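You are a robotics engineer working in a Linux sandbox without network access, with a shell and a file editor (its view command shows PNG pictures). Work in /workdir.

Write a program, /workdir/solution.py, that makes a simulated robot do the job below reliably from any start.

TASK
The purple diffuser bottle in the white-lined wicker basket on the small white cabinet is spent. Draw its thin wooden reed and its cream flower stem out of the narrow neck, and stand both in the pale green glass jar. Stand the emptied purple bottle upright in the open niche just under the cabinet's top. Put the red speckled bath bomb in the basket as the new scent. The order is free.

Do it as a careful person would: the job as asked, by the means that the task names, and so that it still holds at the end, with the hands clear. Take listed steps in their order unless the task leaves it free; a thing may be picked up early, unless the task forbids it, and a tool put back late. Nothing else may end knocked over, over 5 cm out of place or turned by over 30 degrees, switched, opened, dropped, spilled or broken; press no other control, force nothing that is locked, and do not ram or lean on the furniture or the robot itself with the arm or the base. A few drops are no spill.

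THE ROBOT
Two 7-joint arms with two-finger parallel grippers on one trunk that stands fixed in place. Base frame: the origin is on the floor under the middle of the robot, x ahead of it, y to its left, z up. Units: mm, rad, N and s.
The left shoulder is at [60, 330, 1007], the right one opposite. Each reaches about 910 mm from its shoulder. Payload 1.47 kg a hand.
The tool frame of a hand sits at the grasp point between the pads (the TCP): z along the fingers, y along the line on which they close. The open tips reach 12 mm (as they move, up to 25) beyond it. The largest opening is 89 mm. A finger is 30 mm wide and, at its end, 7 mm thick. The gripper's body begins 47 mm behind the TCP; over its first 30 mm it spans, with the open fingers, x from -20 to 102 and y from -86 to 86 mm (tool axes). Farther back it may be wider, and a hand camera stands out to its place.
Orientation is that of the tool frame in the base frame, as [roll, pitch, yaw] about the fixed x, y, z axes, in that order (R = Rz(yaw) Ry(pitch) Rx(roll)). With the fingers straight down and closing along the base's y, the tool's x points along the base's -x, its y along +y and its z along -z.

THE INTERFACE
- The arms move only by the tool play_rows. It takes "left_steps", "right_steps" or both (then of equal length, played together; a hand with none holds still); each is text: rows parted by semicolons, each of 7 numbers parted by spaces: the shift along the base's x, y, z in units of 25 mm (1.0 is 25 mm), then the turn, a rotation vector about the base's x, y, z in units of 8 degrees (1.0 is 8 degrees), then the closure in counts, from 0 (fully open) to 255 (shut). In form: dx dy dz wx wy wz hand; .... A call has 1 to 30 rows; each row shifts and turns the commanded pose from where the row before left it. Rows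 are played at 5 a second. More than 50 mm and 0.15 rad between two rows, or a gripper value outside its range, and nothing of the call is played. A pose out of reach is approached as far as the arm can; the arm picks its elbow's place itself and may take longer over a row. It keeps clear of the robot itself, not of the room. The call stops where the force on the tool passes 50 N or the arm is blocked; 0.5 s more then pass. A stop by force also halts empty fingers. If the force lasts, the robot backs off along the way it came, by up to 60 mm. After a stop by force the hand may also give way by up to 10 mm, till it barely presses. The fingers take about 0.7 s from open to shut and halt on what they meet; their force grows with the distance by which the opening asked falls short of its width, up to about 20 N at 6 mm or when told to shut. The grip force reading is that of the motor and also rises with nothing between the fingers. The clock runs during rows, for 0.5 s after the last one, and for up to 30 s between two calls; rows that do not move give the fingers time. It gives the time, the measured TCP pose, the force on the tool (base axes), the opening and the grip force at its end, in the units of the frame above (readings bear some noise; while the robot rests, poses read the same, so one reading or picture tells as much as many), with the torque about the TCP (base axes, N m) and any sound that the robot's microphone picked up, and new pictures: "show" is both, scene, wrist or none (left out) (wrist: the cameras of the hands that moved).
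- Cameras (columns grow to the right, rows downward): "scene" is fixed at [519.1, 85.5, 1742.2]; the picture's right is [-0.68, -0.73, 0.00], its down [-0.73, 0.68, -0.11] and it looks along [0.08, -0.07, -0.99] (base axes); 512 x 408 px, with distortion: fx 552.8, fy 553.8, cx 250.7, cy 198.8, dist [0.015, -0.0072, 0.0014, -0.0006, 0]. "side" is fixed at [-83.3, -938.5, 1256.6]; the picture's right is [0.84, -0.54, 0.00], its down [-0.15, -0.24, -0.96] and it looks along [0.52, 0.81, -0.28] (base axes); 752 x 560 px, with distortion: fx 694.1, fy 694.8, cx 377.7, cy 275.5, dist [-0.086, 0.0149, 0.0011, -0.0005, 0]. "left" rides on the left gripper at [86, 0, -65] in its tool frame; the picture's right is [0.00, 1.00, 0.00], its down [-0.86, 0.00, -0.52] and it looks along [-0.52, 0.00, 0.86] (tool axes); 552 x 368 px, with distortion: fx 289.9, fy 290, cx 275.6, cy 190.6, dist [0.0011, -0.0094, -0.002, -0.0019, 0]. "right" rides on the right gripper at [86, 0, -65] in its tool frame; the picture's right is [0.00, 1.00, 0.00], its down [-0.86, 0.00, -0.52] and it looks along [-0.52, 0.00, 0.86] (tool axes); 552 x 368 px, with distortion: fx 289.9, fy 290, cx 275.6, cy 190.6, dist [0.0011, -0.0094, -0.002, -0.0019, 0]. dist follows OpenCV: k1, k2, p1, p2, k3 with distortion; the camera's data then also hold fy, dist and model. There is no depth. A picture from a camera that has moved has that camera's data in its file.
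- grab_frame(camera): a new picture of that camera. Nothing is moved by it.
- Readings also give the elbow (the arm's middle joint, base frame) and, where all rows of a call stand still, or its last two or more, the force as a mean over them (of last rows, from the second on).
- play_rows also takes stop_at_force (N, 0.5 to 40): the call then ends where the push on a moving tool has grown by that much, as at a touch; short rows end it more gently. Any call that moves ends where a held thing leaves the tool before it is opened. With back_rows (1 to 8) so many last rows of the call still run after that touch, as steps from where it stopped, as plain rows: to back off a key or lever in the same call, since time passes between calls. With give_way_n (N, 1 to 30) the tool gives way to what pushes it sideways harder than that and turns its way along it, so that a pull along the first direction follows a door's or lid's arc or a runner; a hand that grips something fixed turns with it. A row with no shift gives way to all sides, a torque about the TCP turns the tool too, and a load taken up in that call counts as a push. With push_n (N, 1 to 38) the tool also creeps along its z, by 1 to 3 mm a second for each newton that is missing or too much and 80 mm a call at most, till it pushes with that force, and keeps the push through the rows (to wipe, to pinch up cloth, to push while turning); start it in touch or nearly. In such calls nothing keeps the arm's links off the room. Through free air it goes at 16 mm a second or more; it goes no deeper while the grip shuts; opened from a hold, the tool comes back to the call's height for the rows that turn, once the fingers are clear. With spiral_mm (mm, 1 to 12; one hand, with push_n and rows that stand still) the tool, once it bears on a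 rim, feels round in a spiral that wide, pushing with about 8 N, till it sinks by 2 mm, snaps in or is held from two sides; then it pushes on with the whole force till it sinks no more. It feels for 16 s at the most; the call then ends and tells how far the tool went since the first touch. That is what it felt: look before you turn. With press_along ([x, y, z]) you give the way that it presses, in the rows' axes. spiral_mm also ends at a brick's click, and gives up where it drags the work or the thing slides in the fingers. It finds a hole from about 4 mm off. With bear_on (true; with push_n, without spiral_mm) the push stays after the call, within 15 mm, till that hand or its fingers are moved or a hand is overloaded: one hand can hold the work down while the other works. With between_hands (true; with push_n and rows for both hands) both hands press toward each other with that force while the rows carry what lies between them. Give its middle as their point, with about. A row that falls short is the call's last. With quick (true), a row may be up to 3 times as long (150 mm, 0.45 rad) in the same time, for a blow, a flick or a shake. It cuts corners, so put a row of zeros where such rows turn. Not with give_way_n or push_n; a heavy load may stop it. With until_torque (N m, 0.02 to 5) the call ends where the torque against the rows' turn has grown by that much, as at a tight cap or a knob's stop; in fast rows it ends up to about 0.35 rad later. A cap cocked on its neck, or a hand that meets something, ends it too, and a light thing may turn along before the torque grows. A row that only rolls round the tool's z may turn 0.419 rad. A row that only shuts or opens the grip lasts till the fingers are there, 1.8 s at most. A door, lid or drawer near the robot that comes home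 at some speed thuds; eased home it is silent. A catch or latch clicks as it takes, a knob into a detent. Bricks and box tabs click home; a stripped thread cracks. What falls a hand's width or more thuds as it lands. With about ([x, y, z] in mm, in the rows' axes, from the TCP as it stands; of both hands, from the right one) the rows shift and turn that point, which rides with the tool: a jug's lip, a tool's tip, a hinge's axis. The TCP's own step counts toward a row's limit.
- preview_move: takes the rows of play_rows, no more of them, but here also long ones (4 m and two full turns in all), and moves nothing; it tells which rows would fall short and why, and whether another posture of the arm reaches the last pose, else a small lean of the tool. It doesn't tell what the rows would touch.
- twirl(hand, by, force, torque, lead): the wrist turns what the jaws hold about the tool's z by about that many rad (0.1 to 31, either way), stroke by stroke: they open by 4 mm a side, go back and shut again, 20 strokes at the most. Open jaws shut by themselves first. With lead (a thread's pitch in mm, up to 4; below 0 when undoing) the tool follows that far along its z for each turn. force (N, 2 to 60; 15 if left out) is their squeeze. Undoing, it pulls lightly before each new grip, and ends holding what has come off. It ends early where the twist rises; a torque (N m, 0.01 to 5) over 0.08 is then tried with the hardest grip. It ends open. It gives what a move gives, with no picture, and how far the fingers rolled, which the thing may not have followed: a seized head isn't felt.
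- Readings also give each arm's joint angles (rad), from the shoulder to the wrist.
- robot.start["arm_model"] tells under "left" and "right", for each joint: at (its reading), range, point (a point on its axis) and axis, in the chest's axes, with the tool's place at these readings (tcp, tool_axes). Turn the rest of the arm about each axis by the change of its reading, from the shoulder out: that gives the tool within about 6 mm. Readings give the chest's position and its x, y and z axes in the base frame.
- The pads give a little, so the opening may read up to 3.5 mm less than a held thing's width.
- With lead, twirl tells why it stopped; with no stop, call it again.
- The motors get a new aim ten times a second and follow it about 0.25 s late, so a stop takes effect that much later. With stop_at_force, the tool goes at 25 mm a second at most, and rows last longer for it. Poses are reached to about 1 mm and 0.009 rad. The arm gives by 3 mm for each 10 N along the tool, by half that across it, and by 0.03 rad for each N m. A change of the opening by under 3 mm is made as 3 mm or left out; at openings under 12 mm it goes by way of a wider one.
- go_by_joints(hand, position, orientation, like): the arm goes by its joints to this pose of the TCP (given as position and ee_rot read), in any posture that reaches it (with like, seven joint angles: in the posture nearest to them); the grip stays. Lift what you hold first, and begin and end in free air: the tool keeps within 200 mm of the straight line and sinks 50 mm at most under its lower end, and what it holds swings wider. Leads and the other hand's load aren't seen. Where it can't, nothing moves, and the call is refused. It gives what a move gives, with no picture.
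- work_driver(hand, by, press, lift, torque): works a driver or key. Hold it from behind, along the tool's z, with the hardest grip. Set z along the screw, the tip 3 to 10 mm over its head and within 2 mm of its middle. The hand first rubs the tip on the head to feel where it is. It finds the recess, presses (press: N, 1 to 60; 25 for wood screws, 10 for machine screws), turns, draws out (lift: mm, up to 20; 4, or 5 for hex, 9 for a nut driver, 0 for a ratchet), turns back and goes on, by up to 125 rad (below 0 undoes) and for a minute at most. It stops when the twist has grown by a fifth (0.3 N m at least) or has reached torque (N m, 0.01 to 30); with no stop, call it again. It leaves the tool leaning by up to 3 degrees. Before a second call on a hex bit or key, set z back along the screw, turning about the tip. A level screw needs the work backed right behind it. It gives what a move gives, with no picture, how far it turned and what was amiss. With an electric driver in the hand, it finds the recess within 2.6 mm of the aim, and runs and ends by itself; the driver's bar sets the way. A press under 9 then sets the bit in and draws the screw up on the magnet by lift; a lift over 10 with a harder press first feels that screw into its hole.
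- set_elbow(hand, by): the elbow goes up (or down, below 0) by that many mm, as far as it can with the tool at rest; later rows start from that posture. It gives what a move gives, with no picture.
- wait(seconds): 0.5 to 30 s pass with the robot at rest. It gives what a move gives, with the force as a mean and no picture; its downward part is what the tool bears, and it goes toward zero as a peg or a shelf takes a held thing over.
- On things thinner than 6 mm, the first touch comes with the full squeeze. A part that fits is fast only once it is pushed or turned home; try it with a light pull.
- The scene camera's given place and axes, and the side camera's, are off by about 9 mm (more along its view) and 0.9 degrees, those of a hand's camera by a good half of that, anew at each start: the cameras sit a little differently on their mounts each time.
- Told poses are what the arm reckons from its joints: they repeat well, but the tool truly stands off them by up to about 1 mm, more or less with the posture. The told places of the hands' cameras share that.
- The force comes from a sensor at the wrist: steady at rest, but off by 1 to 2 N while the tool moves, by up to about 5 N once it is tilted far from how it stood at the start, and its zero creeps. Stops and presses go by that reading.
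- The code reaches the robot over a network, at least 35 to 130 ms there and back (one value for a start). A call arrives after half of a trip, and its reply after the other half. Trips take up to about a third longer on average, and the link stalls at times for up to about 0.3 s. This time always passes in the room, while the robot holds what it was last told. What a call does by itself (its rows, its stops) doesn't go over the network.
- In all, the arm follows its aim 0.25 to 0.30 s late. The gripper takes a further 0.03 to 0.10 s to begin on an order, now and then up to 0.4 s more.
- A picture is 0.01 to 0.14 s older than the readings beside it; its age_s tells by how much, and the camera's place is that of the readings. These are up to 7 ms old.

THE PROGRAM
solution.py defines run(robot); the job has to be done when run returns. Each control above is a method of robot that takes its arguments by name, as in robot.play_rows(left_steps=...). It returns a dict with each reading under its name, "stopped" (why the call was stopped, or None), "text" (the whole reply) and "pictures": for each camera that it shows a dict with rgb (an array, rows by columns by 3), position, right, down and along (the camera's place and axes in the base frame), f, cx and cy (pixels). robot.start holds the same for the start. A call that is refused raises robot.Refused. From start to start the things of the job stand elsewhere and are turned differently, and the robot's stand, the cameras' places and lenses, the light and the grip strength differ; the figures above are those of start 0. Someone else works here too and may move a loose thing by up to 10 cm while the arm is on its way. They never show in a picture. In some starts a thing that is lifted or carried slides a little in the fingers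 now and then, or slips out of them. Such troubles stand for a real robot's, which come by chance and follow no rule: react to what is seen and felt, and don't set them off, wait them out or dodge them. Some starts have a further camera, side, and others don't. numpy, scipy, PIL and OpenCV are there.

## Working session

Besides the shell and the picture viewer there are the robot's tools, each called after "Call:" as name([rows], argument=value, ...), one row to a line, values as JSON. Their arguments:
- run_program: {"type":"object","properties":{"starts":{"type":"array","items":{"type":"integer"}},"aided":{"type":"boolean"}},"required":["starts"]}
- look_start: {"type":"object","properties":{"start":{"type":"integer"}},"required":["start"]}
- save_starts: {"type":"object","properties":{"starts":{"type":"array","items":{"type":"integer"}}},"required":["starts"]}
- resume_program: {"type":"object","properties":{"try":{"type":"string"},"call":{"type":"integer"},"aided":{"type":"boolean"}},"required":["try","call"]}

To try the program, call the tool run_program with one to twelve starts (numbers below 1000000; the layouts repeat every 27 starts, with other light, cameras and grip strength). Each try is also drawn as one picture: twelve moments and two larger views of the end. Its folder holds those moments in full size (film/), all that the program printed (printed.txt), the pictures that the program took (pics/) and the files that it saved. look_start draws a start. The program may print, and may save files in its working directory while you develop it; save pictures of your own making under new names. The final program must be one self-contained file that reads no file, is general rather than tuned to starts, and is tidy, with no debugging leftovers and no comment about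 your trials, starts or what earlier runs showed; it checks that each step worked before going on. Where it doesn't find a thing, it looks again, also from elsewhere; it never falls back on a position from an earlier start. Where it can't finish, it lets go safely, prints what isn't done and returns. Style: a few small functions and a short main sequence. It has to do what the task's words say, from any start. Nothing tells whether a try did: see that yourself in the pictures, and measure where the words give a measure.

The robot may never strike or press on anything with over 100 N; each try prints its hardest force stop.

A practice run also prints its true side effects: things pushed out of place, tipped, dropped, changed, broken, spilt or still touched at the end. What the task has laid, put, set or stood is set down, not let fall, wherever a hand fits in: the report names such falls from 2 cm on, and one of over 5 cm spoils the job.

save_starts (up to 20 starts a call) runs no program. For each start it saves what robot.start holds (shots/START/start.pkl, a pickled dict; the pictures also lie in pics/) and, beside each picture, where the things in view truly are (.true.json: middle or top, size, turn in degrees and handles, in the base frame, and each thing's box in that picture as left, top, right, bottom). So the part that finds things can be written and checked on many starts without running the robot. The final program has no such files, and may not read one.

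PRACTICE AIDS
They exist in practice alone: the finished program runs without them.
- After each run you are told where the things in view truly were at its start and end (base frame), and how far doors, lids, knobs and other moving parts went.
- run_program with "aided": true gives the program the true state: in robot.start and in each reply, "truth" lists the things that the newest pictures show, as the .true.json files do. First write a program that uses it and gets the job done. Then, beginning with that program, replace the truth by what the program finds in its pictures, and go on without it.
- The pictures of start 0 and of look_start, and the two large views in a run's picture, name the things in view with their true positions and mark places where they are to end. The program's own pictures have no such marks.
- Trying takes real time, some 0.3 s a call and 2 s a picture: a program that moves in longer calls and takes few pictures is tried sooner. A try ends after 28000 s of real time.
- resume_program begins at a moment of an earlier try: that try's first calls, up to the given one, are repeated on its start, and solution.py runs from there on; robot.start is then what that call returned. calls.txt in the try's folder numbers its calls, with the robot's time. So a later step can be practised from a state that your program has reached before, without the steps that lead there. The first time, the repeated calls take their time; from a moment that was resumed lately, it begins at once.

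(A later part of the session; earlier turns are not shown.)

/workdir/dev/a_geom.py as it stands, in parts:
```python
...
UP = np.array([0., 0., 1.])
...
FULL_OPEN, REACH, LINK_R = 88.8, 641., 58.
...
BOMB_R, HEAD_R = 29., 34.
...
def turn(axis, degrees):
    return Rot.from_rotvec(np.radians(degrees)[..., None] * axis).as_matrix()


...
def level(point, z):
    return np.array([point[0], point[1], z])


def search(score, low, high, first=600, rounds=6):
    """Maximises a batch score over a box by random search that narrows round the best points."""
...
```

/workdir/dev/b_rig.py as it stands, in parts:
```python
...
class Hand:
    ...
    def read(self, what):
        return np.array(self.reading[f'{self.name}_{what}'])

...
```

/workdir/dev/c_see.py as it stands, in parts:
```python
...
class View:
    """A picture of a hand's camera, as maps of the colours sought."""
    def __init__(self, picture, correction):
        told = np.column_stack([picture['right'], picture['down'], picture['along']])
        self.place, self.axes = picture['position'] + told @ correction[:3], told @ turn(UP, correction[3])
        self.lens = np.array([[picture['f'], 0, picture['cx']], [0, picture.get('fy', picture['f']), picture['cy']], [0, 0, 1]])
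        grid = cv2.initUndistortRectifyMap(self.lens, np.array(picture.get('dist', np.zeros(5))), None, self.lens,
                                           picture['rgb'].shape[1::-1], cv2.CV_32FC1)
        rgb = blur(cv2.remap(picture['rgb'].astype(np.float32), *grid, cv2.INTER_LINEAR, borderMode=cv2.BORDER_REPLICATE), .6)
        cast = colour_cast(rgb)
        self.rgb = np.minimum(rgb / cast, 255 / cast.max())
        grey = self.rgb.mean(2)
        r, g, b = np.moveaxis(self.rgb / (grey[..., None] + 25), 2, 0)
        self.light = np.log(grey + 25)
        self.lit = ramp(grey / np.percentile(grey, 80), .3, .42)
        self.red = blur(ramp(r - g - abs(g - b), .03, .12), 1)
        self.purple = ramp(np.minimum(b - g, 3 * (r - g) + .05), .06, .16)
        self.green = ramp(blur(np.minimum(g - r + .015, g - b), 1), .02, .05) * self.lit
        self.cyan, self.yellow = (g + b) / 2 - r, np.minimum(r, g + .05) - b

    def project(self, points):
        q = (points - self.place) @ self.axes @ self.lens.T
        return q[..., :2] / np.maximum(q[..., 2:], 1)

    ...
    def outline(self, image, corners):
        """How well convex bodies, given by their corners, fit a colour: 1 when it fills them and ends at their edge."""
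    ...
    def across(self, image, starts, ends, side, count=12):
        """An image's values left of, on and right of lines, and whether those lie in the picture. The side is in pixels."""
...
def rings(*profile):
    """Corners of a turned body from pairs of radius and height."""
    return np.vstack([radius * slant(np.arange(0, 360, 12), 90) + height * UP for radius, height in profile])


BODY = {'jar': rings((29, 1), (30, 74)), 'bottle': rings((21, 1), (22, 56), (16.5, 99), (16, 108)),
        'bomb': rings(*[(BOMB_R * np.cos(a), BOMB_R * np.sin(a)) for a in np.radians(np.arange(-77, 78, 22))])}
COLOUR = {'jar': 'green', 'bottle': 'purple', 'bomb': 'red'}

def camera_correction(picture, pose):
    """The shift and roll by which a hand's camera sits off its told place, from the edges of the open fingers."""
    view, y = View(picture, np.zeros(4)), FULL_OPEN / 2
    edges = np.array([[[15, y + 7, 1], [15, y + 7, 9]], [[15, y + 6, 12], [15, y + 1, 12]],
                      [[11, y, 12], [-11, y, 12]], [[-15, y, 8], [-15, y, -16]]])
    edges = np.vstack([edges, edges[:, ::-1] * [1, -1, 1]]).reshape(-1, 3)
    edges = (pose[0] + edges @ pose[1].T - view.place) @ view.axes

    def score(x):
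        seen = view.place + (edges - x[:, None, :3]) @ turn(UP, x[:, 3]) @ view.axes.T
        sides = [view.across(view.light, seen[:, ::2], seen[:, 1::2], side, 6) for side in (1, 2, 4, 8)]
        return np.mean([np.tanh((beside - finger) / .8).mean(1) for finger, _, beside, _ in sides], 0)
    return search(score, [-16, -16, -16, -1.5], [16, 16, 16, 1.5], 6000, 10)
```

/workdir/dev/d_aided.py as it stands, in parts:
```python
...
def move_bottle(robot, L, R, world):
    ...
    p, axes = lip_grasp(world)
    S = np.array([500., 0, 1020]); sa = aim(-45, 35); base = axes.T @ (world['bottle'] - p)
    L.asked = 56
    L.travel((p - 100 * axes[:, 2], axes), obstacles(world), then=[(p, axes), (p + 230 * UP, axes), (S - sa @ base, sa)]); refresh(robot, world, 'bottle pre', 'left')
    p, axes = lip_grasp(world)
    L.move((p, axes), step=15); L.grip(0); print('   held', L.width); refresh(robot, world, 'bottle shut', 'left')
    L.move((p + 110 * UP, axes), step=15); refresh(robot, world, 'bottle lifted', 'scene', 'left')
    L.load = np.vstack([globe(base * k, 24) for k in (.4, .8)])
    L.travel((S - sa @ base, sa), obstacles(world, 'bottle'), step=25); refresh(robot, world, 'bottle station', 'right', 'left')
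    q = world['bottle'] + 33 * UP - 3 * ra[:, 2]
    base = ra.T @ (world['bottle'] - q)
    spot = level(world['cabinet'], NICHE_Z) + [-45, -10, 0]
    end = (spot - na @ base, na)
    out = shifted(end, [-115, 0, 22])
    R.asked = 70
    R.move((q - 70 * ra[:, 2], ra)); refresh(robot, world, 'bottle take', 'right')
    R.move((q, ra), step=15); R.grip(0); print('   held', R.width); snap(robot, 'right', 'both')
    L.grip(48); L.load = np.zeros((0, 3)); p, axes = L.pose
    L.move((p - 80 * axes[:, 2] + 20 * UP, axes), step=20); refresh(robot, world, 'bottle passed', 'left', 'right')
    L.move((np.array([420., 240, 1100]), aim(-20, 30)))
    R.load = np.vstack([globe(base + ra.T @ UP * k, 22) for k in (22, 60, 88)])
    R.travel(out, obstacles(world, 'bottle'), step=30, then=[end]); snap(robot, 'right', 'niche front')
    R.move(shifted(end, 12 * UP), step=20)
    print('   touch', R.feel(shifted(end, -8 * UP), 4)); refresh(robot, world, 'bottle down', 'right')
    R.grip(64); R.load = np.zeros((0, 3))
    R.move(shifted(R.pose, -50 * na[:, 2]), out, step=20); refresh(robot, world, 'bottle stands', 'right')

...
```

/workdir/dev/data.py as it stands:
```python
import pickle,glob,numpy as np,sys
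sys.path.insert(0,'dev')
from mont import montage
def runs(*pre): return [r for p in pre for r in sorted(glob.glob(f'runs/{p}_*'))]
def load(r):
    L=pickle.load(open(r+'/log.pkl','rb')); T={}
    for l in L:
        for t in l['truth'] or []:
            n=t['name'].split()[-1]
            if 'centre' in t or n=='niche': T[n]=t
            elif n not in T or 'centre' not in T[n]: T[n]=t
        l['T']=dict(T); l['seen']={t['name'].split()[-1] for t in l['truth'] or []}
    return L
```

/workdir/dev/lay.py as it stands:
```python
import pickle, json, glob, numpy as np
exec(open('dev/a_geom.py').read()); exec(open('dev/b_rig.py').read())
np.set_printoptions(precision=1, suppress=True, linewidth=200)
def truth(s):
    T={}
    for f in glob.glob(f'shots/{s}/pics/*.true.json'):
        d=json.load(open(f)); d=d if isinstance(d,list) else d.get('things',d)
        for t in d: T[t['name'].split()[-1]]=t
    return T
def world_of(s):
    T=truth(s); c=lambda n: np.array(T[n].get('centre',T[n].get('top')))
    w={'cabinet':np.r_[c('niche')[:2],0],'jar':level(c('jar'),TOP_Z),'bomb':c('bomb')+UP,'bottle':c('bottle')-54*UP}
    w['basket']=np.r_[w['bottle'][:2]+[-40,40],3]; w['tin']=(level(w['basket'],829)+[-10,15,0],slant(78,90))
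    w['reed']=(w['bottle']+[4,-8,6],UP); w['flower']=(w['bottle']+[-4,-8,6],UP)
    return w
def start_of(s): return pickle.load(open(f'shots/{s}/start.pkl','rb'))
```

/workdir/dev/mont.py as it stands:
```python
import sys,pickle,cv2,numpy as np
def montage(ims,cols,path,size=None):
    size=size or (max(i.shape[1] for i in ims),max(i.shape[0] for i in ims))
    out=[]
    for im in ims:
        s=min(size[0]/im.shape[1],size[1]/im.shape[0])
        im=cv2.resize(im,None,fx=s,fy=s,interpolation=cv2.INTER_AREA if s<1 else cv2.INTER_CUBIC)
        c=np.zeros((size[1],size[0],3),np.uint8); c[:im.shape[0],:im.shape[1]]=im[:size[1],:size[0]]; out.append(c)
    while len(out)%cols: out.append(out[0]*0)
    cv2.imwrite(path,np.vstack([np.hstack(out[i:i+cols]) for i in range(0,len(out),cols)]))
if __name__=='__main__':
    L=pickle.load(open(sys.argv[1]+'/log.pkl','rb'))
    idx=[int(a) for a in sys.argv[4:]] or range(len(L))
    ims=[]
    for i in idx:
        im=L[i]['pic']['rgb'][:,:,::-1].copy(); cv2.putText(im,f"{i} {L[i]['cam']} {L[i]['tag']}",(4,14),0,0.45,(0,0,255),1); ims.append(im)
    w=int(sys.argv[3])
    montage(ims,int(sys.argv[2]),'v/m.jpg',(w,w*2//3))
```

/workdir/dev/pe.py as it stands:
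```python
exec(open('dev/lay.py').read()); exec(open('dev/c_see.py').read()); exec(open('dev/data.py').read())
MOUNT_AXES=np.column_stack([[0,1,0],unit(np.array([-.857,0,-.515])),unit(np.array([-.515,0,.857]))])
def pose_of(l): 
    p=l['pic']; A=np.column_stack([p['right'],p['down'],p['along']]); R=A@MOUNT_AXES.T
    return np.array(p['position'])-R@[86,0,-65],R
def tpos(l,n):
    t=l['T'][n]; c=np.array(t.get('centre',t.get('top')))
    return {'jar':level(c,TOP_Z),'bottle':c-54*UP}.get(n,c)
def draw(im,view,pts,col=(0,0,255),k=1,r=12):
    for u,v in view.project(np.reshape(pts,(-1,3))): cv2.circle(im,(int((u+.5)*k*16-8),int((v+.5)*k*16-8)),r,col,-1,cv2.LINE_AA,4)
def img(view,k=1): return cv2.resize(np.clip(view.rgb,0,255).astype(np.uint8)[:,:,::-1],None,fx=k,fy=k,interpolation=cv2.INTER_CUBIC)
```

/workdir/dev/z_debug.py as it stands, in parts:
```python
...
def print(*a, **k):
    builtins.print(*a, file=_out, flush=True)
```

```bash
cd /workdir; python3 - <<'EOF'
s=open('dev/c_see.py').read()
s=s.replace("""        told = np.column_stack([picture['right'], picture['down'], picture['along']])
        self.place, self.axes = picture['position'] + told @ correction[:3], told @ turn(UP, correction[3])
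""","""        self.axes = np.column_stack([picture['right'], picture['down'], picture['along']])
        self.place = picture['position'] + self.axes @ correction
""")
i=s.index('def camera_correction')
s=s[:i]+'''def camera_correction(shots):
    """How far a hand's camera sits off its told place, in its own axes, from the open fingers in (picture, pose) pairs."""
    views, y = [(View(picture, np.zeros(3)), pose) for picture, pose in shots], FULL_OPEN / 2
    edges = np.array([[[15, y + 7, 1], [15, y + 7, 9]], [[15, y + 6, 12], [15, y + 1, 12]],
                      [[11, y, 12], [-11, y, 12]], [[-15, y, 8], [-15, y, -16]]])
    edges = np.vstack([edges, edges[:, ::-1] * [1, -1, 1]])

    def score(x):
        steps = []
        for view, (p, axes) in views:
            seen = p + edges @ axes.T - (x @ view.axes.T)[:, None, None]
            for side in (1, 2, 4, 8):
                finger, _, beside, _ = view.across(view.light, seen[:, :, 0], seen[:, :, 1], side, 6)
                steps.append(np.tanh((beside - finger) / .6).mean(1))
        return np.mean(steps, 0)
    return search(score, [-14, -14, -24], [14, 14, 24], 5000, 9)[0]


def find_body(name, views, near, within):
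    """Where an upright body stands, within some distances of a place, and how well it fits there."""
    def score(x):
        return np.mean([view.outline(getattr(view, COLOUR[name]), BODY[name] + x[:, None]) for view in views], 0)
    return search(score, near - within, near + within, 2500 if max(within) > 30 else 300, 7)
'''
open('dev/c_see.py','w').write(s)
EOF
cat >> dev/pe.py <<'EOF'
def corrections(r,L):
    import os
    if not os.path.exists(r+'/corr.pkl'):
        st=pickle.load(open(r+'/moves.pkl','rb'))['start']; C={}
        for cam in ('left','right'):
            ls=[dict(pic=st['pictures'][cam]),[l for l in L if l['cam']==cam][0]]
            C[cam]=camera_correction([(l['pic'],pose_of(l)) for l in ls])
        pickle.dump(C,open(r+'/corr.pkl','wb'))
    return pickle.load(open(r+'/corr.pkl','rb'))
def first(L,tag,cam):
    for l in L:
        if l['tag']==tag and l['cam']==cam: return l
def each(*pre):
    for r in runs(*pre):
        L=load(r); C=corrections(r,L)
        def get(tag,cam):
            l=first(L,tag,cam)
            if l is None: return None
            v=View(l['pic'],C[cam]); v.l=l; return v
        yield r[5:],L,get
EOF
cat > /tmp/t.py <<'EOF'
exec(open('dev/pe.py').read())
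import time
for r,L,get in each('008'):
    for tag in ('flower survey','flower pre','bottle survey','bomb survey'):
        V=[get(tag,'left'),get(tag,'right')]
        if None in V: continue
        l=V[1].l; t=time.time(); print(r,tag,end=': ')
        for n in ('jar','bomb','bottle'):
            if n=='bottle' and 'bomb' in tag: continue
            T=tpos(l,n); near=np.array([680,0,{'jar':782,'bomb':811,'bottle':787}[n]])
            x,s=find_body(n,V,near,np.array([230,300,0]))
            print(n,x-T,round(s,2),end='  ')
        print(round(time.time()-t,1))
EOF
python3 /tmp/t.py
```

```text
008_start1 flower survey: jar [1.3 1.5 0. ] 0.72  bomb [-1.  3.  1.] 0.8  bottle [1.5 2.3 0. ] 0.52  0.7
008_start1 flower pre: jar [1.  0.5 0. ] 0.52  bomb [-0.7  2.3  1. ] 0.76  bottle [0.1 2.2 0. ] 0.46  0.5
008_start1 bottle survey: jar [1.8 1.6 0. ] 0.67  bomb [1.6 4.9 1. ] 0.66  bottle [1.2 2.7 0. ] 0.69  0.6
008_start1 bomb survey: jar [1.8 1.4 0. ] 0.64  bomb [0.9 4.7 1. ] 0.68  0.5
008_start15 flower survey: jar [-1.   2.4  0. ] 0.67  bomb [-1.9  1.9  1. ] 0.77  bottle [-0.8  1.   0. ] 0.54  0.6
008_start15 flower pre: jar [1.3 2.1 0. ] 0.6  bomb [-0.9  0.8  1. ] 0.73  bottle [-0.   2.2  0. ] 0.48  0.8
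008_start15 bottle survey: jar [0.2 4.2 0. ] 0.51  bomb [-1.7  2.6  1. ] 0.78  bottle [-0.9  2.1  0. ] 0.63  0.6
008_start15 bomb survey: jar [-0.   2.5  0. ] 0.51  bomb [-2.   1.8  1. ] 0.79  0.3
008_start2 flower survey: jar [-1.2  2.2  0. ] 0.64  bomb [-1.9  2.4  1. ] 0.8  bottle [0.6 1.3 0. ] 0.5  0.7
008_start2 flower pre: jar [-0.3  1.5  0. ] 0.49  bomb [-1.7  2.3  1. ] 0.76  bottle [0.3 1.  0. ] 0.44  0.5
008_start2 bottle survey: jar [0.7 0.5 0. ] 0.57  bomb [-1.8  1.1  1. ] 0.81  bottle [1.7 1.2 0. ] 0.69  0.5
008_start2 bomb survey: jar [0.8 1.4 0. ] 0.56  bomb [-2.7  3.3  1. ] 0.81  0.4
008_start23 flower survey: jar [2.2 1.1 0. ] 0.55  bomb [-0.2  3.7  1. ] 0.69  bottle [2.2 2.  0. ] 0.58  0.7
008_start23 flower pre: jar [0.5 1.4 0. ] 0.52  bomb [-0.2  3.9  1. ] 0.74  bottle [0.2 0.9 0. ] 0.49  0.5
008_start23 bottle survey: jar [3.3 4.1 0. ] 0.52  bomb [-1.6  6.   1. ] 0.81  bottle [1.3 2.4 0. ] 0.76  0.6
008_start23 bomb survey: jar [4.2 2.9 0. ] 0.51  bomb [1.9 2.6 1. ] 0.65  0.3
008_start4 flower survey: jar [1.  0.2 0. ] 0.74  bomb [0.  0.7 1. ] 0.81  bottle [ 0.6 -0.8  0. ] 0.57  0.7
008_start4 flower pre: jar [1.2 1.6 0. ] 0.68  bomb [0.3 1.  1. ] 0.79  bottle [0.1 0.2 0. ] 0.51  0.6
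008_start4 bottle survey: jar [ 1.2 -0.1  0. ] 0.59  bomb [-0.3 -0.5  1. ] 0.78  bottle [ 1.  -1.1  0. ] 0.68  0.5
008_start4 bomb survey: jar [0.8 0.1 0. ] 0.63  bomb [-0.9  0.6  1. ] 0.81  0.6
008_start5 flower survey: jar [-0.6  1.8  0. ] 0.66  bomb [-1.2  1.   1. ] 0.75  bottle [0.5 1.5 0. ] 0.52  0.5
008_start5 flower pre: jar [2.  2.2 0. ] 0.69  bomb [-0.1 -0.3  1. ] 0.74  bottle [0.1 1.7 0. ] 0.5  0.5
008_start5 bottle survey: jar [ 7.4 -3.6  0. ] 0.59  bomb [-0.6  0.9  1. ] 0.76  bottle [0.3 1.4 0. ] 0.63  0.7
008_start5 bomb survey: jar [ 5.3 -0.9  0. ] 0.6  bomb [0.8 0.5 1. ] 0.78  0.4
```

```bash
cd /workdir; cat > /tmp/t.py <<'EOF'
exec(open('dev/pe.py').read())
import collections
S=collections.defaultdict(list)
for r,L,get in each('008'):
    for tag,cam in (('flower survey','left'),('flower pre','left'),('bottle pre','left'),('flower survey','right'),('flower bg','right'),('bomb pre','right')):
        v=get(tag,cam)
        if v is None: continue
        print(r,tag,cam,end=': ')
        for n in ('jar','bomb','bottle'):
            if n=='bottle' and 'bomb' in tag: continue
            T=tpos(v.l,n)
            def score(x): return v.outline(getattr(v,COLOUR[n]),BODY[n]+(T+x@v.axes.T)[:,None])
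            x,s=search(score,[-12,-12,-40],[12,12,40],500,7)
            px=v.project(T+v.axes@x)-v.project(T)
            print(n,px,round(s,2),end='  ')
            if s>.45: S[tag,cam,n].append([*px,x[2]])
        print()
for k,a in S.items(): print(k,len(a),np.mean(a,0),np.std(a,0))
EOF
python3 /tmp/t.py
```

```text
008_start1 flower survey left: jar [-0.9 -1.7] 0.85  bomb [-2.2 -0.3] 0.9  bottle [-2.8 -3.6] 0.75  
008_start1 flower pre left: jar [-3.7 -3. ] 0.45  bomb [-3. -0.] 0.88  bottle [-3.5 -6.3] 0.6  
008_start1 bottle pre left: jar [-1.9 -3.5] 0.38  bomb [-3.3 -0.6] 0.87  bottle [-1.1 -7. ] 0.7  
008_start1 flower survey right: jar [-1.2 -1.4] 0.79  bomb [-1.9  0.1] 0.9  bottle [-2.6 -2.8] 0.6  
008_start1 flower bg right: jar [-2.2 -1. ] 0.97  bomb [-2.8  0.6] 0.9  bottle [-2.5 -1.6] 0.45  
008_start1 bomb pre right: jar [ -23.1 -159.5] 0.0  bomb [-1.7 -2.5] 0.84  
008_start15 flower survey left: jar [ 1.  -3.1] 0.93  bomb [ 0.2 -1.3] 0.9  bottle [-0.6 -3.6] 0.76  
008_start15 flower pre left: jar [ 2.7 -4.1] 0.77  bomb [-0.4 -1.7] 0.88  bottle [-2.1 -6. ] 0.63  
008_start15 bottle pre left: jar [ 0.7 -4.4] 0.54  bomb [-0.7 -2. ] 0.88  bottle [ 0.1 -7.7] 0.73  
008_start15 flower survey right: jar [-2.8 -2. ] 0.83  bomb [-3.5 -0.3] 0.91  bottle [-3.8 -3.7] 0.63  
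008_start15 flower bg right: jar [-2.6 -1.4] 0.67  bomb [-3.7  0.2] 0.9  bottle [-3.2 -3.1] 0.48  
008_start15 bomb pre right: jar [4.2 7.6] 0.2  bomb [-1.3 -1.6] 0.84  
008_start2 flower survey left: jar [ 0.3 -1.4] 0.82  bomb [-0.5 -0.3] 0.88  bottle [-1.6 -3.9] 0.75  
008_start2 flower pre left: jar [-1.4 -2.7] 0.51  bomb [-1.5  0.4] 0.87  bottle [-2.3 -7.9] 0.61  
008_start2 bottle pre left: jar [-1.5 -1.5] 0.43  bomb [-3.5  1.2] 0.86  bottle [-1.  -6.8] 0.69  
008_start2 flower survey right: jar [-2.4 -2.5] 0.71  bomb [-3.4  0.1] 0.89  bottle [-2.4 -3.5] 0.55  
008_start2 flower bg right: jar [-1.7 -2.6] 0.91  bomb [-2.3  0.3] 0.9  bottle [-1.7 -2. ] 0.44  
008_start2 bomb pre right: jar [-1.6  1.4] 0.43  bomb [-1.1 -1.7] 0.9  
008_start23 flower survey left: jar [-1.1 -1.8] 0.89  bomb [-2.2 -0.2] 0.89  bottle [-2.4 -2.9] 0.76  
008_start23 flower pre left: jar [-2.3 -2.4] 0.47  bomb [-3.3  0.5] 0.9  bottle [-2.5 -5.3] 0.6  
008_start23 bottle pre left: jar [-0.8 -1.6] 0.47  bomb [-11.2   1.3] 0.47  bottle [ 0.6 -7.1] 0.69  
008_start23 flower survey right: jar [-1.3 -1.4] 0.44  bomb [-1.8 -1.6] 0.66  bottle [-1.8 -4. ] 0.63  
008_start23 flower bg right: jar [-1.4 -2.6] 0.96  bomb [-1.8 -1. ] 0.89  bottle [-2.3 -2.3] 0.43  
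008_start23 bomb pre right: jar [-3.5  0.8] 0.39  bomb [-1.2  0.4] 0.79  
008_start4 flower survey left: jar [ 1.4 -1.8] 0.81  bomb [ 1.  -0.4] 0.9  bottle [ 0.5 -3.5] 0.76  
008_start4 flower pre left: jar [ 0.9 -2.3] 0.61  bomb [-0.2 -0.1] 0.89  bottle [-0.8 -6.1] 0.63  
008_start4 bottle pre left: jar [ 1.8 -2.2] 0.48  bomb [ 0.1 -0.1] 0.89  bottle [ 1.3 -7.1] 0.74  
008_start4 flower survey right: jar [-0.6 -2.3] 0.9  bomb [-0.9 -1.7] 0.9  bottle [-1.4 -4.4] 0.62  
008_start4 flower bg right: jar [ 0.4 -1.4] 0.6  bomb [-0.6 -1.3] 0.9  bottle [-1.2 -3.9] 0.48  
008_start4 bomb pre right: jar [14.9  7. ] 0.34  bomb [-1. -1.] 0.84  
008_start5 flower survey left: jar [ 0.3 -4.7] 0.92  bomb [-0.4 -2.8] 0.91  bottle [-0.8 -5.5] 0.76  
008_start5 flower pre left: jar [-0.4 -4.4] 0.84  bomb [-0.4 -2.5] 0.83  bottle [-2.6 -6.8] 0.63  
008_start5 bottle pre left: jar [-0.2 -4.9] 0.52  bomb [ 1.2 -3. ] 0.75  bottle [ 0.1 -8.4] 0.72  
008_start5 flower survey right: jar [-1.9 -0.9] 0.87  bomb [-2.9  0.2] 0.9  bottle [-3.6 -3.7] 0.64  
008_start5 flower bg right: jar [-2.4 -1.4] 0.89  bomb [-3.8 -0.5] 0.91  bottle [-2.9 -2.9] 0.46  
008_start5 bomb pre right: jar [-0.6 -0.6] 0.36  bomb [-1.2 -0.9] 0.88  
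('flower survey', 'left', 'jar') 6 [ 0.2 -2.4 15.8] [0.9 1.2 2.8]
('flower survey', 'left', 'bomb') 6 [ -0.7  -0.9 -34.1] [1.2 0.9 4.5]
('flower survey', 'left', 'bottle') 6 [-1.3 -3.8 36.2] [1.1 0.8 2.8]
('flower pre', 'left', 'jar') 6 [-0.7 -3.2 13.3] [2.1 0.8 3.6]
('flower pre', 'left', 'bomb') 6 [ -1.5  -0.6 -16.1] [1.3 1.1 1.8]
('flower pre', 'left', 'bottle') 6 [-2.3 -6.4 23.5] [0.8 0.8 2.7]
('bottle pre', 'left', 'bomb') 6 [-2.9 -0.5 -8.2] [ 4.1  1.6 12.9]
('bottle pre', 'left', 'bottle') 6 [-0.  -7.4 24.6] [0.8 0.5 1.7]
('flower survey', 'right', 'jar') 5 [-1.8 -1.8 19.9] [0.8 0.6 3.6]
('flower survey', 'right', 'bomb') 6 [ -2.4  -0.5 -32.2] [0.9 0.8 2. ]
('flower survey', 'right', 'bottle') 6 [-2.6 -3.7 40. ] [0.9 0.5 0. ]
('flower bg', 'right', 'jar') 6 [-1.7 -1.7 24. ] [1.  0.6 8. ]
('flower bg', 'right', 'bomb') 6 [ -2.5  -0.3 -30.6] [1.1 0.7 2.7]
('flower bg', 'right', 'bottle') 4 [-2.5 -2.8 31. ] [0.8 0.8 2.7]
('bomb pre', 'right', 'bomb') 6 [ -1.3  -1.2 -10.9] [0.2 0.9 1.9]
('bottle pre', 'left', 'jar') 4 [ 0.4 -3.3 10.9] [1.  1.4 1.6]
```

```bash
cd /workdir; cat > /tmp/t.py <<'EOF'
exec(open('dev/pe.py').read())
ims=[]
def crop(im,c,h,w,k):
    im=cv2.copyMakeBorder(im,h*k,h*k,w*k,w*k,0); u,v=(int(c[0]*k)+w*k,int(c[1]*k)+h*k); return im[v-h*k:v+h*k,u-w*k:u+w*k]
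for r,L,get in list(each('008'))[2:5]:
    for tag,cam in (('bottle survey','right'),('bottle pre','left'),('bottle station','right'),('bottle stands','right')):
        v=get(tag,cam)
        if v is None: continue
        T=tpos(v.l,'bottle'); im=img(v,3); draw(im,v,BODY['bottle']+T,k=3,r=14)
        c=v.project(T+54*UP); m=cv2.resize((v.purple*255).astype(np.uint8),None,fx=3,fy=3)[...,None].repeat(3,2)
        ims.append(np.hstack([crop(im,c,75,40,3),crop(m,c,75,40,3)]))
montage(ims,4,'v/m.jpg',(400,375))
EOF
python3 /tmp/t.py
```

```text
(no output)
```

View /workdir/v/m.jpg

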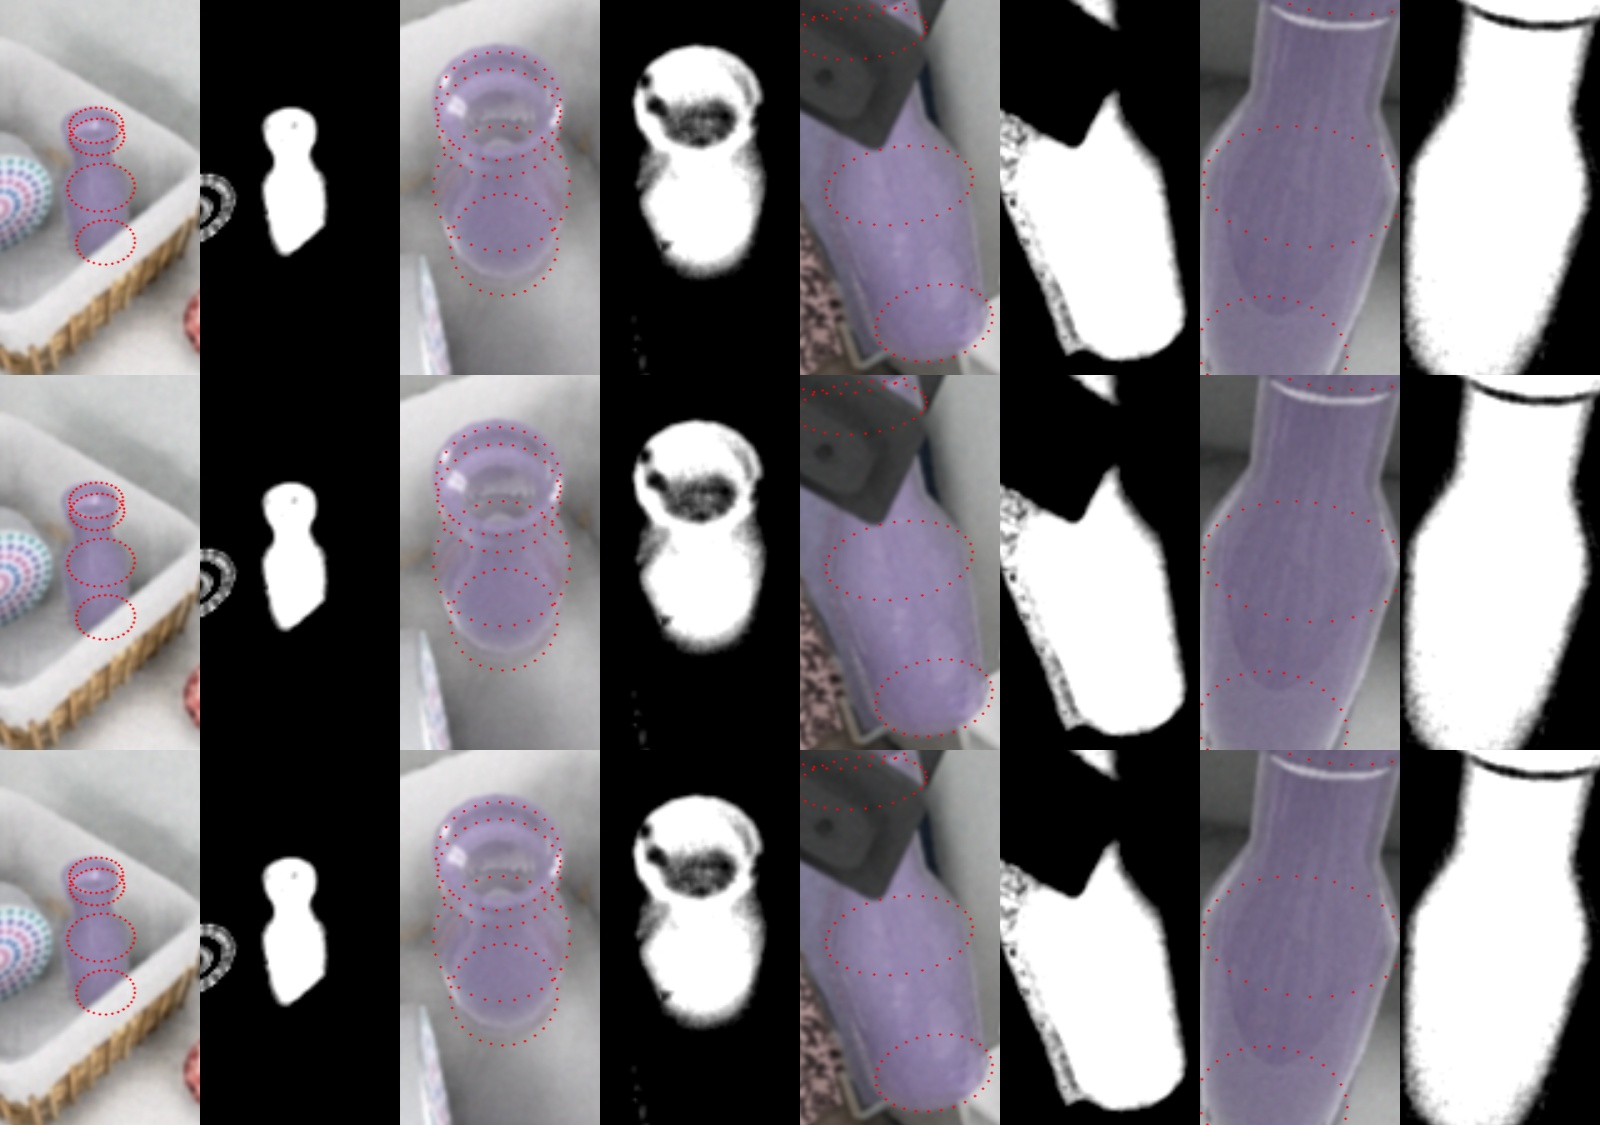

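```bash
cd /workdir; cat > /tmp/t.py <<'EOF'
exec(open('dev/pe.py').read())
V={'jar':[],'bottle':[],'bomb':[]}
for r,L,get in each('008'):
    for n,tags in (('jar',(('flower survey','left'),('flower survey','right'),('flower bg','right'))),('bottle',(('bottle survey','left'),('bottle pre','left'),('bottle survey','right'),('bottle station','right'))),('bomb',(('flower survey','left'),('flower survey','right'),('bomb pre','right'),('flower pre','left')))):
        for t in tags:
            v=get(*t)
            if v is not None: V[n].append((v,tpos(v.l,n)))
def total(n,body):
    out=[];px=[]
    for v,T in V[n]:
        x,s=search(lambda x: v.outline(getattr(v,COLOUR[n]),body+(T+x@v.axes.T)[:,None]),[-8,-8,0],[8,8,0],100,4); out.append(s); px.append(x[:2])
    return np.round([np.mean(out),*np.mean(px,0)],3)
np.set_printoptions(precision=3)
for rb,hb in ((21,1),(18,1),(16,1),(18,5),(16,5),(14,5)):
    for rs,rl in ((22,16.5),(21,17),(20,17)):
        print('bottle',rb,hb,rs,rl,total('bottle',rings((rb,hb),(rs,56),(rl,99),(rl,107))))
for rb,hb,rt in ((29,1,30),(28,3,30),(27,3,30),(27,3,29),(28,3,29),(27,6,29),(27,3,28)):
    print('jar',rb,hb,rt,total('jar',rings((rb,hb),(rt,74))))
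for R in (29,30,31,32):
    print('bomb',R,total('bomb',rings(*[(R * np.cos(a), R * np.sin(a)) for a in np.radians(np.arange(-77, 78, 22))])))
EOF
python3 /tmp/t.py
```

```text
bottle 21 1 22 16.5 [ 0.634 -1.742 -1.744]
bottle 21 1 21 17 [ 0.63  -1.6   -1.467]
bottle 21 1 20 17 [ 0.628 -1.677 -1.486]
bottle 18 1 22 16.5 [ 0.695 -1.534 -1.137]
bottle 18 1 21 17 [ 0.695 -1.482 -0.822]
bottle 18 1 20 17 [ 0.694 -1.403 -0.857]
bottle 16 1 22 16.5 [ 0.71  -1.408 -0.292]
bottle 16 1 21 17 [ 0.713 -1.349  0.006]
bottle 16 1 20 17 [ 0.715 -1.339 -0.003]
bottle 18 5 22 16.5 [ 0.706 -1.295  0.009]
bottle 18 5 21 17 [ 0.708 -1.216  0.302]
bottle 18 5 20 17 [ 0.71  -1.162  0.282]
bottle 16 5 22 16.5 [ 0.718 -1.359  0.622]
bottle 16 5 21 17 [ 0.723 -1.213  0.972]
bottle 16 5 20 17 [ 0.726 -1.223  0.941]
bottle 14 5 22 16.5 [ 0.713 -1.251  1.391]
bottle 14 5 21 17 [ 0.722 -1.176  1.72 ]
bottle 14 5 20 17 [ 0.724 -1.174  1.714]
jar 29 1 30 [ 0.735 -2.126 -1.685]
jar 28 3 30 [ 0.781 -2.27  -0.802]
jar 27 3 30 [ 0.799 -2.232 -0.644]
jar 27 3 29 [ 0.812 -1.984 -1.149]
jar 28 3 29 [ 0.801 -2.011 -1.679]
jar 27 6 29 [ 0.809 -2.014 -0.352]
jar 27 3 28 [ 0.805 -1.703 -1.569]
bomb 29 [ 0.747 -1.501 -1.033]
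bomb 30 [ 0.829 -1.74  -0.908]
bomb 31 [ 0.865 -1.806 -0.902]
bomb 32 [ 0.82  -1.863 -0.988]
```

```bash
cd /workdir; python3 - <<'EOF'
s=open('dev/c_see.py').read()
s=s.replace("""BODY = {'jar': rings((29, 1), (30, 74)), 'bottle': rings((21, 1), (22, 56), (16.5, 99), (16, 108)),
        'bomb': rings(*[(BOMB_R * np.cos(a), BOMB_R * np.sin(a)) for a in np.radians(np.arange(-77, 78, 22))])}""",
"""BODY = {'jar': rings((27, 4), (29, 74)), 'bottle': rings((17, 3), (21, 56), (17, 99), (17, 107)),
        'bomb': rings(*[(30.5 * np.cos(a), 30.5 * np.sin(a)) for a in np.radians(np.arange(-77, 78, 22))])}""")
open('dev/c_see.py','w').write(s)
EOF
cat >> dev/pe.py <<'EOF'
def crop(im,c,h,w,k):
    im=cv2.copyMakeBorder(im,h*k,h*k,w*k,w*k,0); u,v=(int(c[0]*k)+w*k,int(c[1]*k)+h*k); return im[max(v-h*k,0):v+h*k,max(u-w*k,0):u+w*k]
def loop(hx,hy,z,n=14):
    c=[[-hx,-hy,z],[hx,-hy,z],[hx,hy,z],[-hx,hy,z],[-hx,-hy,z]]
    return np.vstack([np.linspace(a,b,n) for a,b in zip(c,c[1:])])
EOF
cat > /tmp/t.py <<'EOF'
exec(open('dev/pe.py').read())
ims=[]
for r,L,get in each('008'):
  if r.endswith(('t23','t4')):
    for tag,cam in (('flower survey','left'),('flower survey','right')):
        v=get(tag,cam); T=v.l['T']; print(T['basket'],T['niche'],T['tin'])
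        N=level(T['niche'].get('centre',T['niche'].get('top')),0); B=level(T['basket'].get('centre',T['basket'].get('top')),0)
        im=img(v,3)
        draw(im,v,N+loop(105,188,782),k=3,r=20); draw(im,v,N+np.linspace([-105,-188,560],[-105,188,560],14),k=3,r=20)
        for y in (-188,188): draw(im,v,N+np.linspace([-105,y,560],[-105,y,766],14),k=3,r=20)
        draw(im,v,B+loop(86,101,870)@turn(UP,3).T,(255,0,0),k=3,r=20);draw(im,v,B+loop(77,92,870)@turn(UP,3).T,(0,160,0),k=3,r=20)
        ims.append(crop(im,v.project(N+760*UP),105,140,3))
montage(ims,2,'v/m.jpg')
EOF
python3 /tmp/t.py
```

```text
{'name': 'wicker basket', 'centre': [785.0, 160.0, 826.0], 'size': [170.0, 200.0, 88.0], 'yaw': 3.0, 'tilt': 0, 'foot_top_z': [782.0, 870.0]} {'name': 'side cabinet niche', 'top': [790.0, 45.0, 560.0], 'size': [320.0, 170.0], 'yaw': -90.0} {'name': 'patterned tin', 'centre': [775.0, 175.0, 829.0], 'size': [88.0, 28.0, 84.0], 'yaw': -12.0, 'tilt': 0, 'foot_top_z': [787.0, 871.0]}
{'name': 'wicker basket', 'centre': [785.0, 160.0, 826.0], 'size': [170.0, 200.0, 88.0], 'yaw': 3.0, 'tilt': 0, 'foot_top_z': [782.0, 870.0]} {'name': 'side cabinet niche', 'top': [790.0, 45.0, 560.0], 'size': [320.0, 170.0], 'yaw': -90.0} {'name': 'patterned tin', 'centre': [775.0, 175.0, 829.0], 'size': [88.0, 28.0, 84.0], 'yaw': -12.0, 'tilt': 0, 'foot_top_z': [787.0, 871.0]}
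{'name': 'wicker basket', 'centre': [685.0, 102.0, 826.0], 'size': [170.0, 200.0, 88.0], 'yaw': 3.0, 'tilt': 0, 'foot_top_z': [782.0, 870.0]} {'name': 'side cabinet niche', 'top': [690.0, -5.0, 560.0], 'size': [320.0, 170.0], 'yaw': -90.0} {'name': 'patterned tin', 'centre': [675.0, 117.0, 829.0], 'size': [88.0, 28.0, 84.0], 'yaw': -12.0, 'tilt': 0, 'foot_top_z': [787.0, 871.0]}
{'name': 'wicker basket', 'centre': [685.0, 102.0, 826.0], 'size': [170.0, 200.0, 88.0], 'yaw': 3.0, 'tilt': 0, 'foot_top_z': [782.0, 870.0]} {'name': 'side cabinet niche', 'top': [690.0, -5.0, 560.0], 'size': [320.0, 170.0], 'yaw': -90.0} {'name': 'patterned tin', 'centre': [675.0, 117.0, 829.0], 'size': [88.0, 28.0, 84.0], 'yaw': -12.0, 'tilt': 0, 'foot_top_z': [787.0, 871.0]}
```

View /workdir/v/m.jpg

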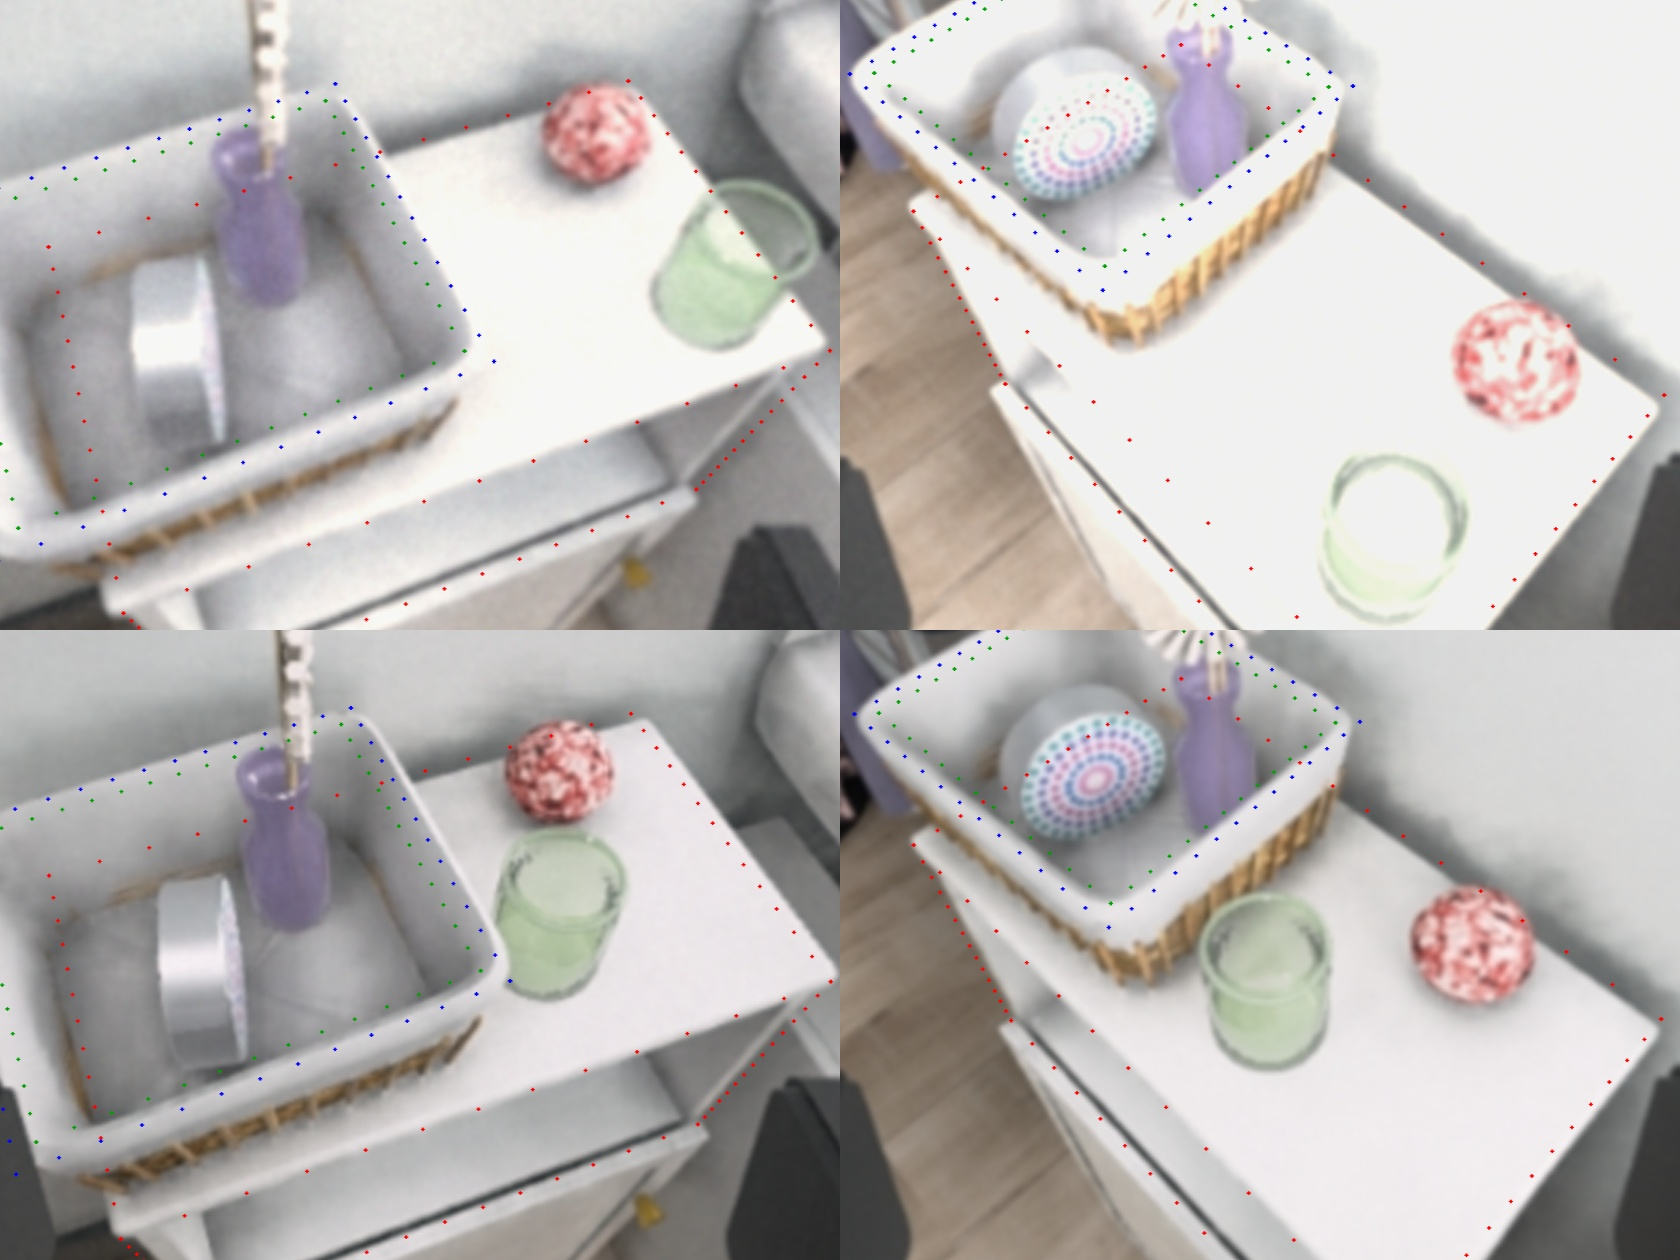

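```bash
cd /workdir; cat > /tmp/t.py <<'EOF'
exec(open('dev/pe.py').read())
np.set_printoptions(precision=2)
V=[]
for r,L,get in each('008'):
    for t in (('flower survey','left'),('flower survey','right'),('bomb survey','left'),('bomb survey','right')):
        v=get(*t)
        if v is None: continue
        T=v.l['T']; v.N=level(T['niche']['top'],0); v.B=level(T['basket'].get('centre',T['basket'].get('top')),0); V.append(v)
def resp(cam,origin,yaw,a,b,name,scale,ridge=False,side=1.5):
    out=[]
    for v in V:
        if v.l['cam']!=cam: continue
        o=getattr(v,origin); R=turn(UP,yaw)
        l,m,r,ok=v.across(getattr(v,name),(o+R@a)[None,None],(o+R@b)[None,None],side)
        out.append((np.tanh(((m-(l+r)/2) if ridge else (l-r))/scale)*ok).mean())
    return np.mean(out)
def scan(label,origin,yaw,f,vals,name='light',scale=.1,**k):
    for cam in ('left','right'):
        print(label,cam,' '.join(f'{t}:{resp(cam,origin,yaw,*map(np.array,f(t)),name,scale,**k):.2f}' for t in vals))
scan('back','N',0,lambda t:([t,-180,782],[t,-20,782]),range(96,112,2))
scan('right','N',0,lambda t:([-100,t,782],[100,t,782]),range(-196,-180,2))
scan('right low','N',0,lambda t:([-100,t,766],[100,t,766]),range(-196,-180,2))
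scan('front low','N',0,lambda t:([t,170,766],[t,-170,766]),range(-112,-96,2))
scan('front top','N',0,lambda t:([t,170,782],[t,-170,782]),range(-112,-96,2))
scan('left post','N',0,lambda t:([-105,t,766],[-105,t,570]),range(176,196,2))
scan('slit','N',0,lambda t:([t,120,560],[t,-150,560]),range(-106,-84,2),ridge=True,side=2.5)
for nm,f in (('back',lambda t:([t,-80,869],[t,80,869])),('front',lambda t:([-t,80,869],[-t,-80,869]))): scan('rim '+nm,'B',3,f,range(72,92,2),scale=.08)
for nm,f in (('right',lambda t:([-65,-t,869],[65,-t,869])),('left',lambda t:([65,t,869],[-65,t,869]))): scan('rim '+nm,'B',3,f,range(88,108,2),scale=.08)
scan('hem front','B',3,lambda t:([-83,80,t],[-83,-80,t]),range(820,860,4),'yellow',.1)
scan('hem right','B',3,lambda t:([-65,-98,t],[65,-98,t]),range(820,860,4),'yellow',.1)
scan('foot front','B',3,lambda t:([-t,75,784],[-t,-75,784]),range(70,90,2),'yellow',.1)
scan('foot right','B',3,lambda t:([-60,-t,784],[60,-t,784]),range(84,104,2),'yellow',.1)
EOF
python3 /tmp/t.py
```

```text
Traceback (most recent call last):
  File "/tmp/t.py", line 8, in <module>
    T=v.l['T']; v.N=level(T['niche']['top'],0); v.B=level(T['basket'].get('centre',T['basket'].get('top')),0); V.append(v)
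                          ~^^^^^^^^^
KeyError: 'niche'
```

```bash
cd /workdir; python3 - <<'EOF'
s=open('dev/data.py').read()
s=s.replace("T={}\n","T=truth(int(r.split('start')[-1])%27)\n",1)
open('dev/data.py','w').write(s)
EOF
python3 /tmp/t.py
```

```text
back left 96:0.37 98:0.43 100:0.48 102:0.55 104:0.50 106:0.25 108:-0.15 110:-0.30
back right 96:0.87 98:0.86 100:0.74 102:0.36 104:-0.01 106:-0.34 108:-0.53 110:-0.67
right left -196:0.72 -194:0.85 -192:0.69 -190:0.36 -188:0.26 -186:0.13 -184:-0.02 -182:-0.06
right right -196:0.52 -194:0.69 -192:0.66 -190:0.47 -188:0.06 -186:-0.09 -184:-0.09 -182:-0.05
right low left -196:-0.03 -194:-0.12 -192:-0.14 -190:-0.12 -188:-0.12 -186:-0.14 -184:-0.13 -182:-0.11
right low right -196:0.57 -194:0.73 -192:0.74 -190:0.62 -188:0.34 -186:0.14 -184:-0.02 -182:-0.08
front low left -112:-0.10 -110:-0.09 -108:-0.11 -106:-0.06 -104:0.18 -102:0.54 -100:0.75 -98:0.75
front low right -112:0.00 -110:0.05 -108:0.18 -106:0.40 -104:0.59 -102:0.56 -100:0.26 -98:-0.06
front top left -112:-0.12 -110:-0.03 -108:0.28 -106:0.61 -104:0.77 -102:0.70 -100:0.31 -98:-0.07
front top right -112:0.10 -110:0.26 -108:0.50 -106:0.62 -104:0.42 -102:0.05 -100:-0.20 -98:-0.28
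left post left 176:0.26 178:0.26 180:0.29 182:0.31 184:0.40 186:0.45 188:0.41 190:0.33 192:0.24 194:0.19
left post right 176:0.92 178:0.96 180:0.98 182:0.99 184:0.99 186:0.99 188:0.98 190:0.97 192:0.95 194:0.92
slit left -106:0.76 -104:0.80 -102:0.36 -100:-0.57 -98:-0.61 -96:-0.60 -94:0.21 -92:0.56 -90:0.66 -88:0.49 -86:0.24
slit right -106:-0.01 -104:-0.29 -102:-0.70 -100:-0.25 -98:0.18 -96:0.68 -94:0.64 -92:0.38 -90:0.14 -88:0.03 -86:0.01
rim back left 72:-0.29 74:-0.30 76:-0.31 78:-0.32 80:-0.32 82:-0.30 84:-0.16 86:0.28 88:0.64 90:0.81
rim back right 72:-0.28 74:-0.32 76:-0.33 78:-0.31 80:-0.15 82:0.19 84:0.43 86:0.58 88:0.63 90:0.57
rim front left 72:0.34 74:0.26 76:-0.19 78:-0.70 80:-0.81 82:-0.78 84:-0.50 86:0.15 88:0.50 90:0.68
rim front right 72:0.30 74:0.26 76:0.14 78:-0.23 80:-0.63 82:-0.80 84:-0.84 86:-0.73 88:-0.34 90:0.31
rim right left 88:-0.38 90:-0.47 92:-0.55 94:-0.58 96:-0.59 98:-0.65 100:-0.74 102:-0.85 104:-0.59 106:-0.13
rim right right 88:-0.11 90:-0.43 92:-0.79 94:-0.89 96:-0.89 98:-0.76 100:-0.34 102:0.06 104:0.19 106:0.27
rim left left 88:-0.58 90:-0.49 92:-0.36 94:-0.25 96:-0.12 98:0.19 100:0.54 102:0.82 104:0.43 106:0.28
rim left right 88:-0.19 90:-0.19 92:-0.20 94:-0.20 96:-0.19 98:-0.16 100:-0.04 102:0.19 104:0.49 106:0.76
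hem front left 820:-0.15 824:-0.52 828:-0.69 832:-0.70 836:-0.59 840:-0.38 844:-0.21 848:-0.11 852:-0.08 856:-0.05
hem front right 820:-0.75 824:-0.73 828:-0.65 832:-0.51 836:-0.36 840:-0.24 844:-0.14 848:-0.08 852:-0.04 856:-0.00
hem right left 820:-0.00 824:-0.00 828:-0.00 832:-0.00 836:-0.01 840:0.00 844:-0.00 848:-0.00 852:0.01 856:0.00
hem right right 820:-0.05 824:-0.44 828:-0.78 832:-0.89 836:-0.86 840:-0.67 844:-0.34 848:-0.13 852:-0.05 856:-0.04
foot front left 70:-0.13 72:0.52 74:0.71 76:0.68 78:0.50 80:0.26 82:0.09 84:0.03 86:0.03 88:0.06
foot front right 70:-0.59 72:-0.65 74:-0.54 76:-0.14 78:0.38 80:0.74 82:0.72 84:0.54 86:0.32 88:0.17
foot right left 84:-0.11 86:-0.17 88:-0.18 90:-0.10 92:0.02 94:0.15 96:0.23 98:0.19 100:0.12 102:0.05
foot right right 84:0.47 86:0.68 88:0.80 90:0.80 92:0.71 94:0.52 96:0.28 98:0.11 100:0.06 102:0.09
```

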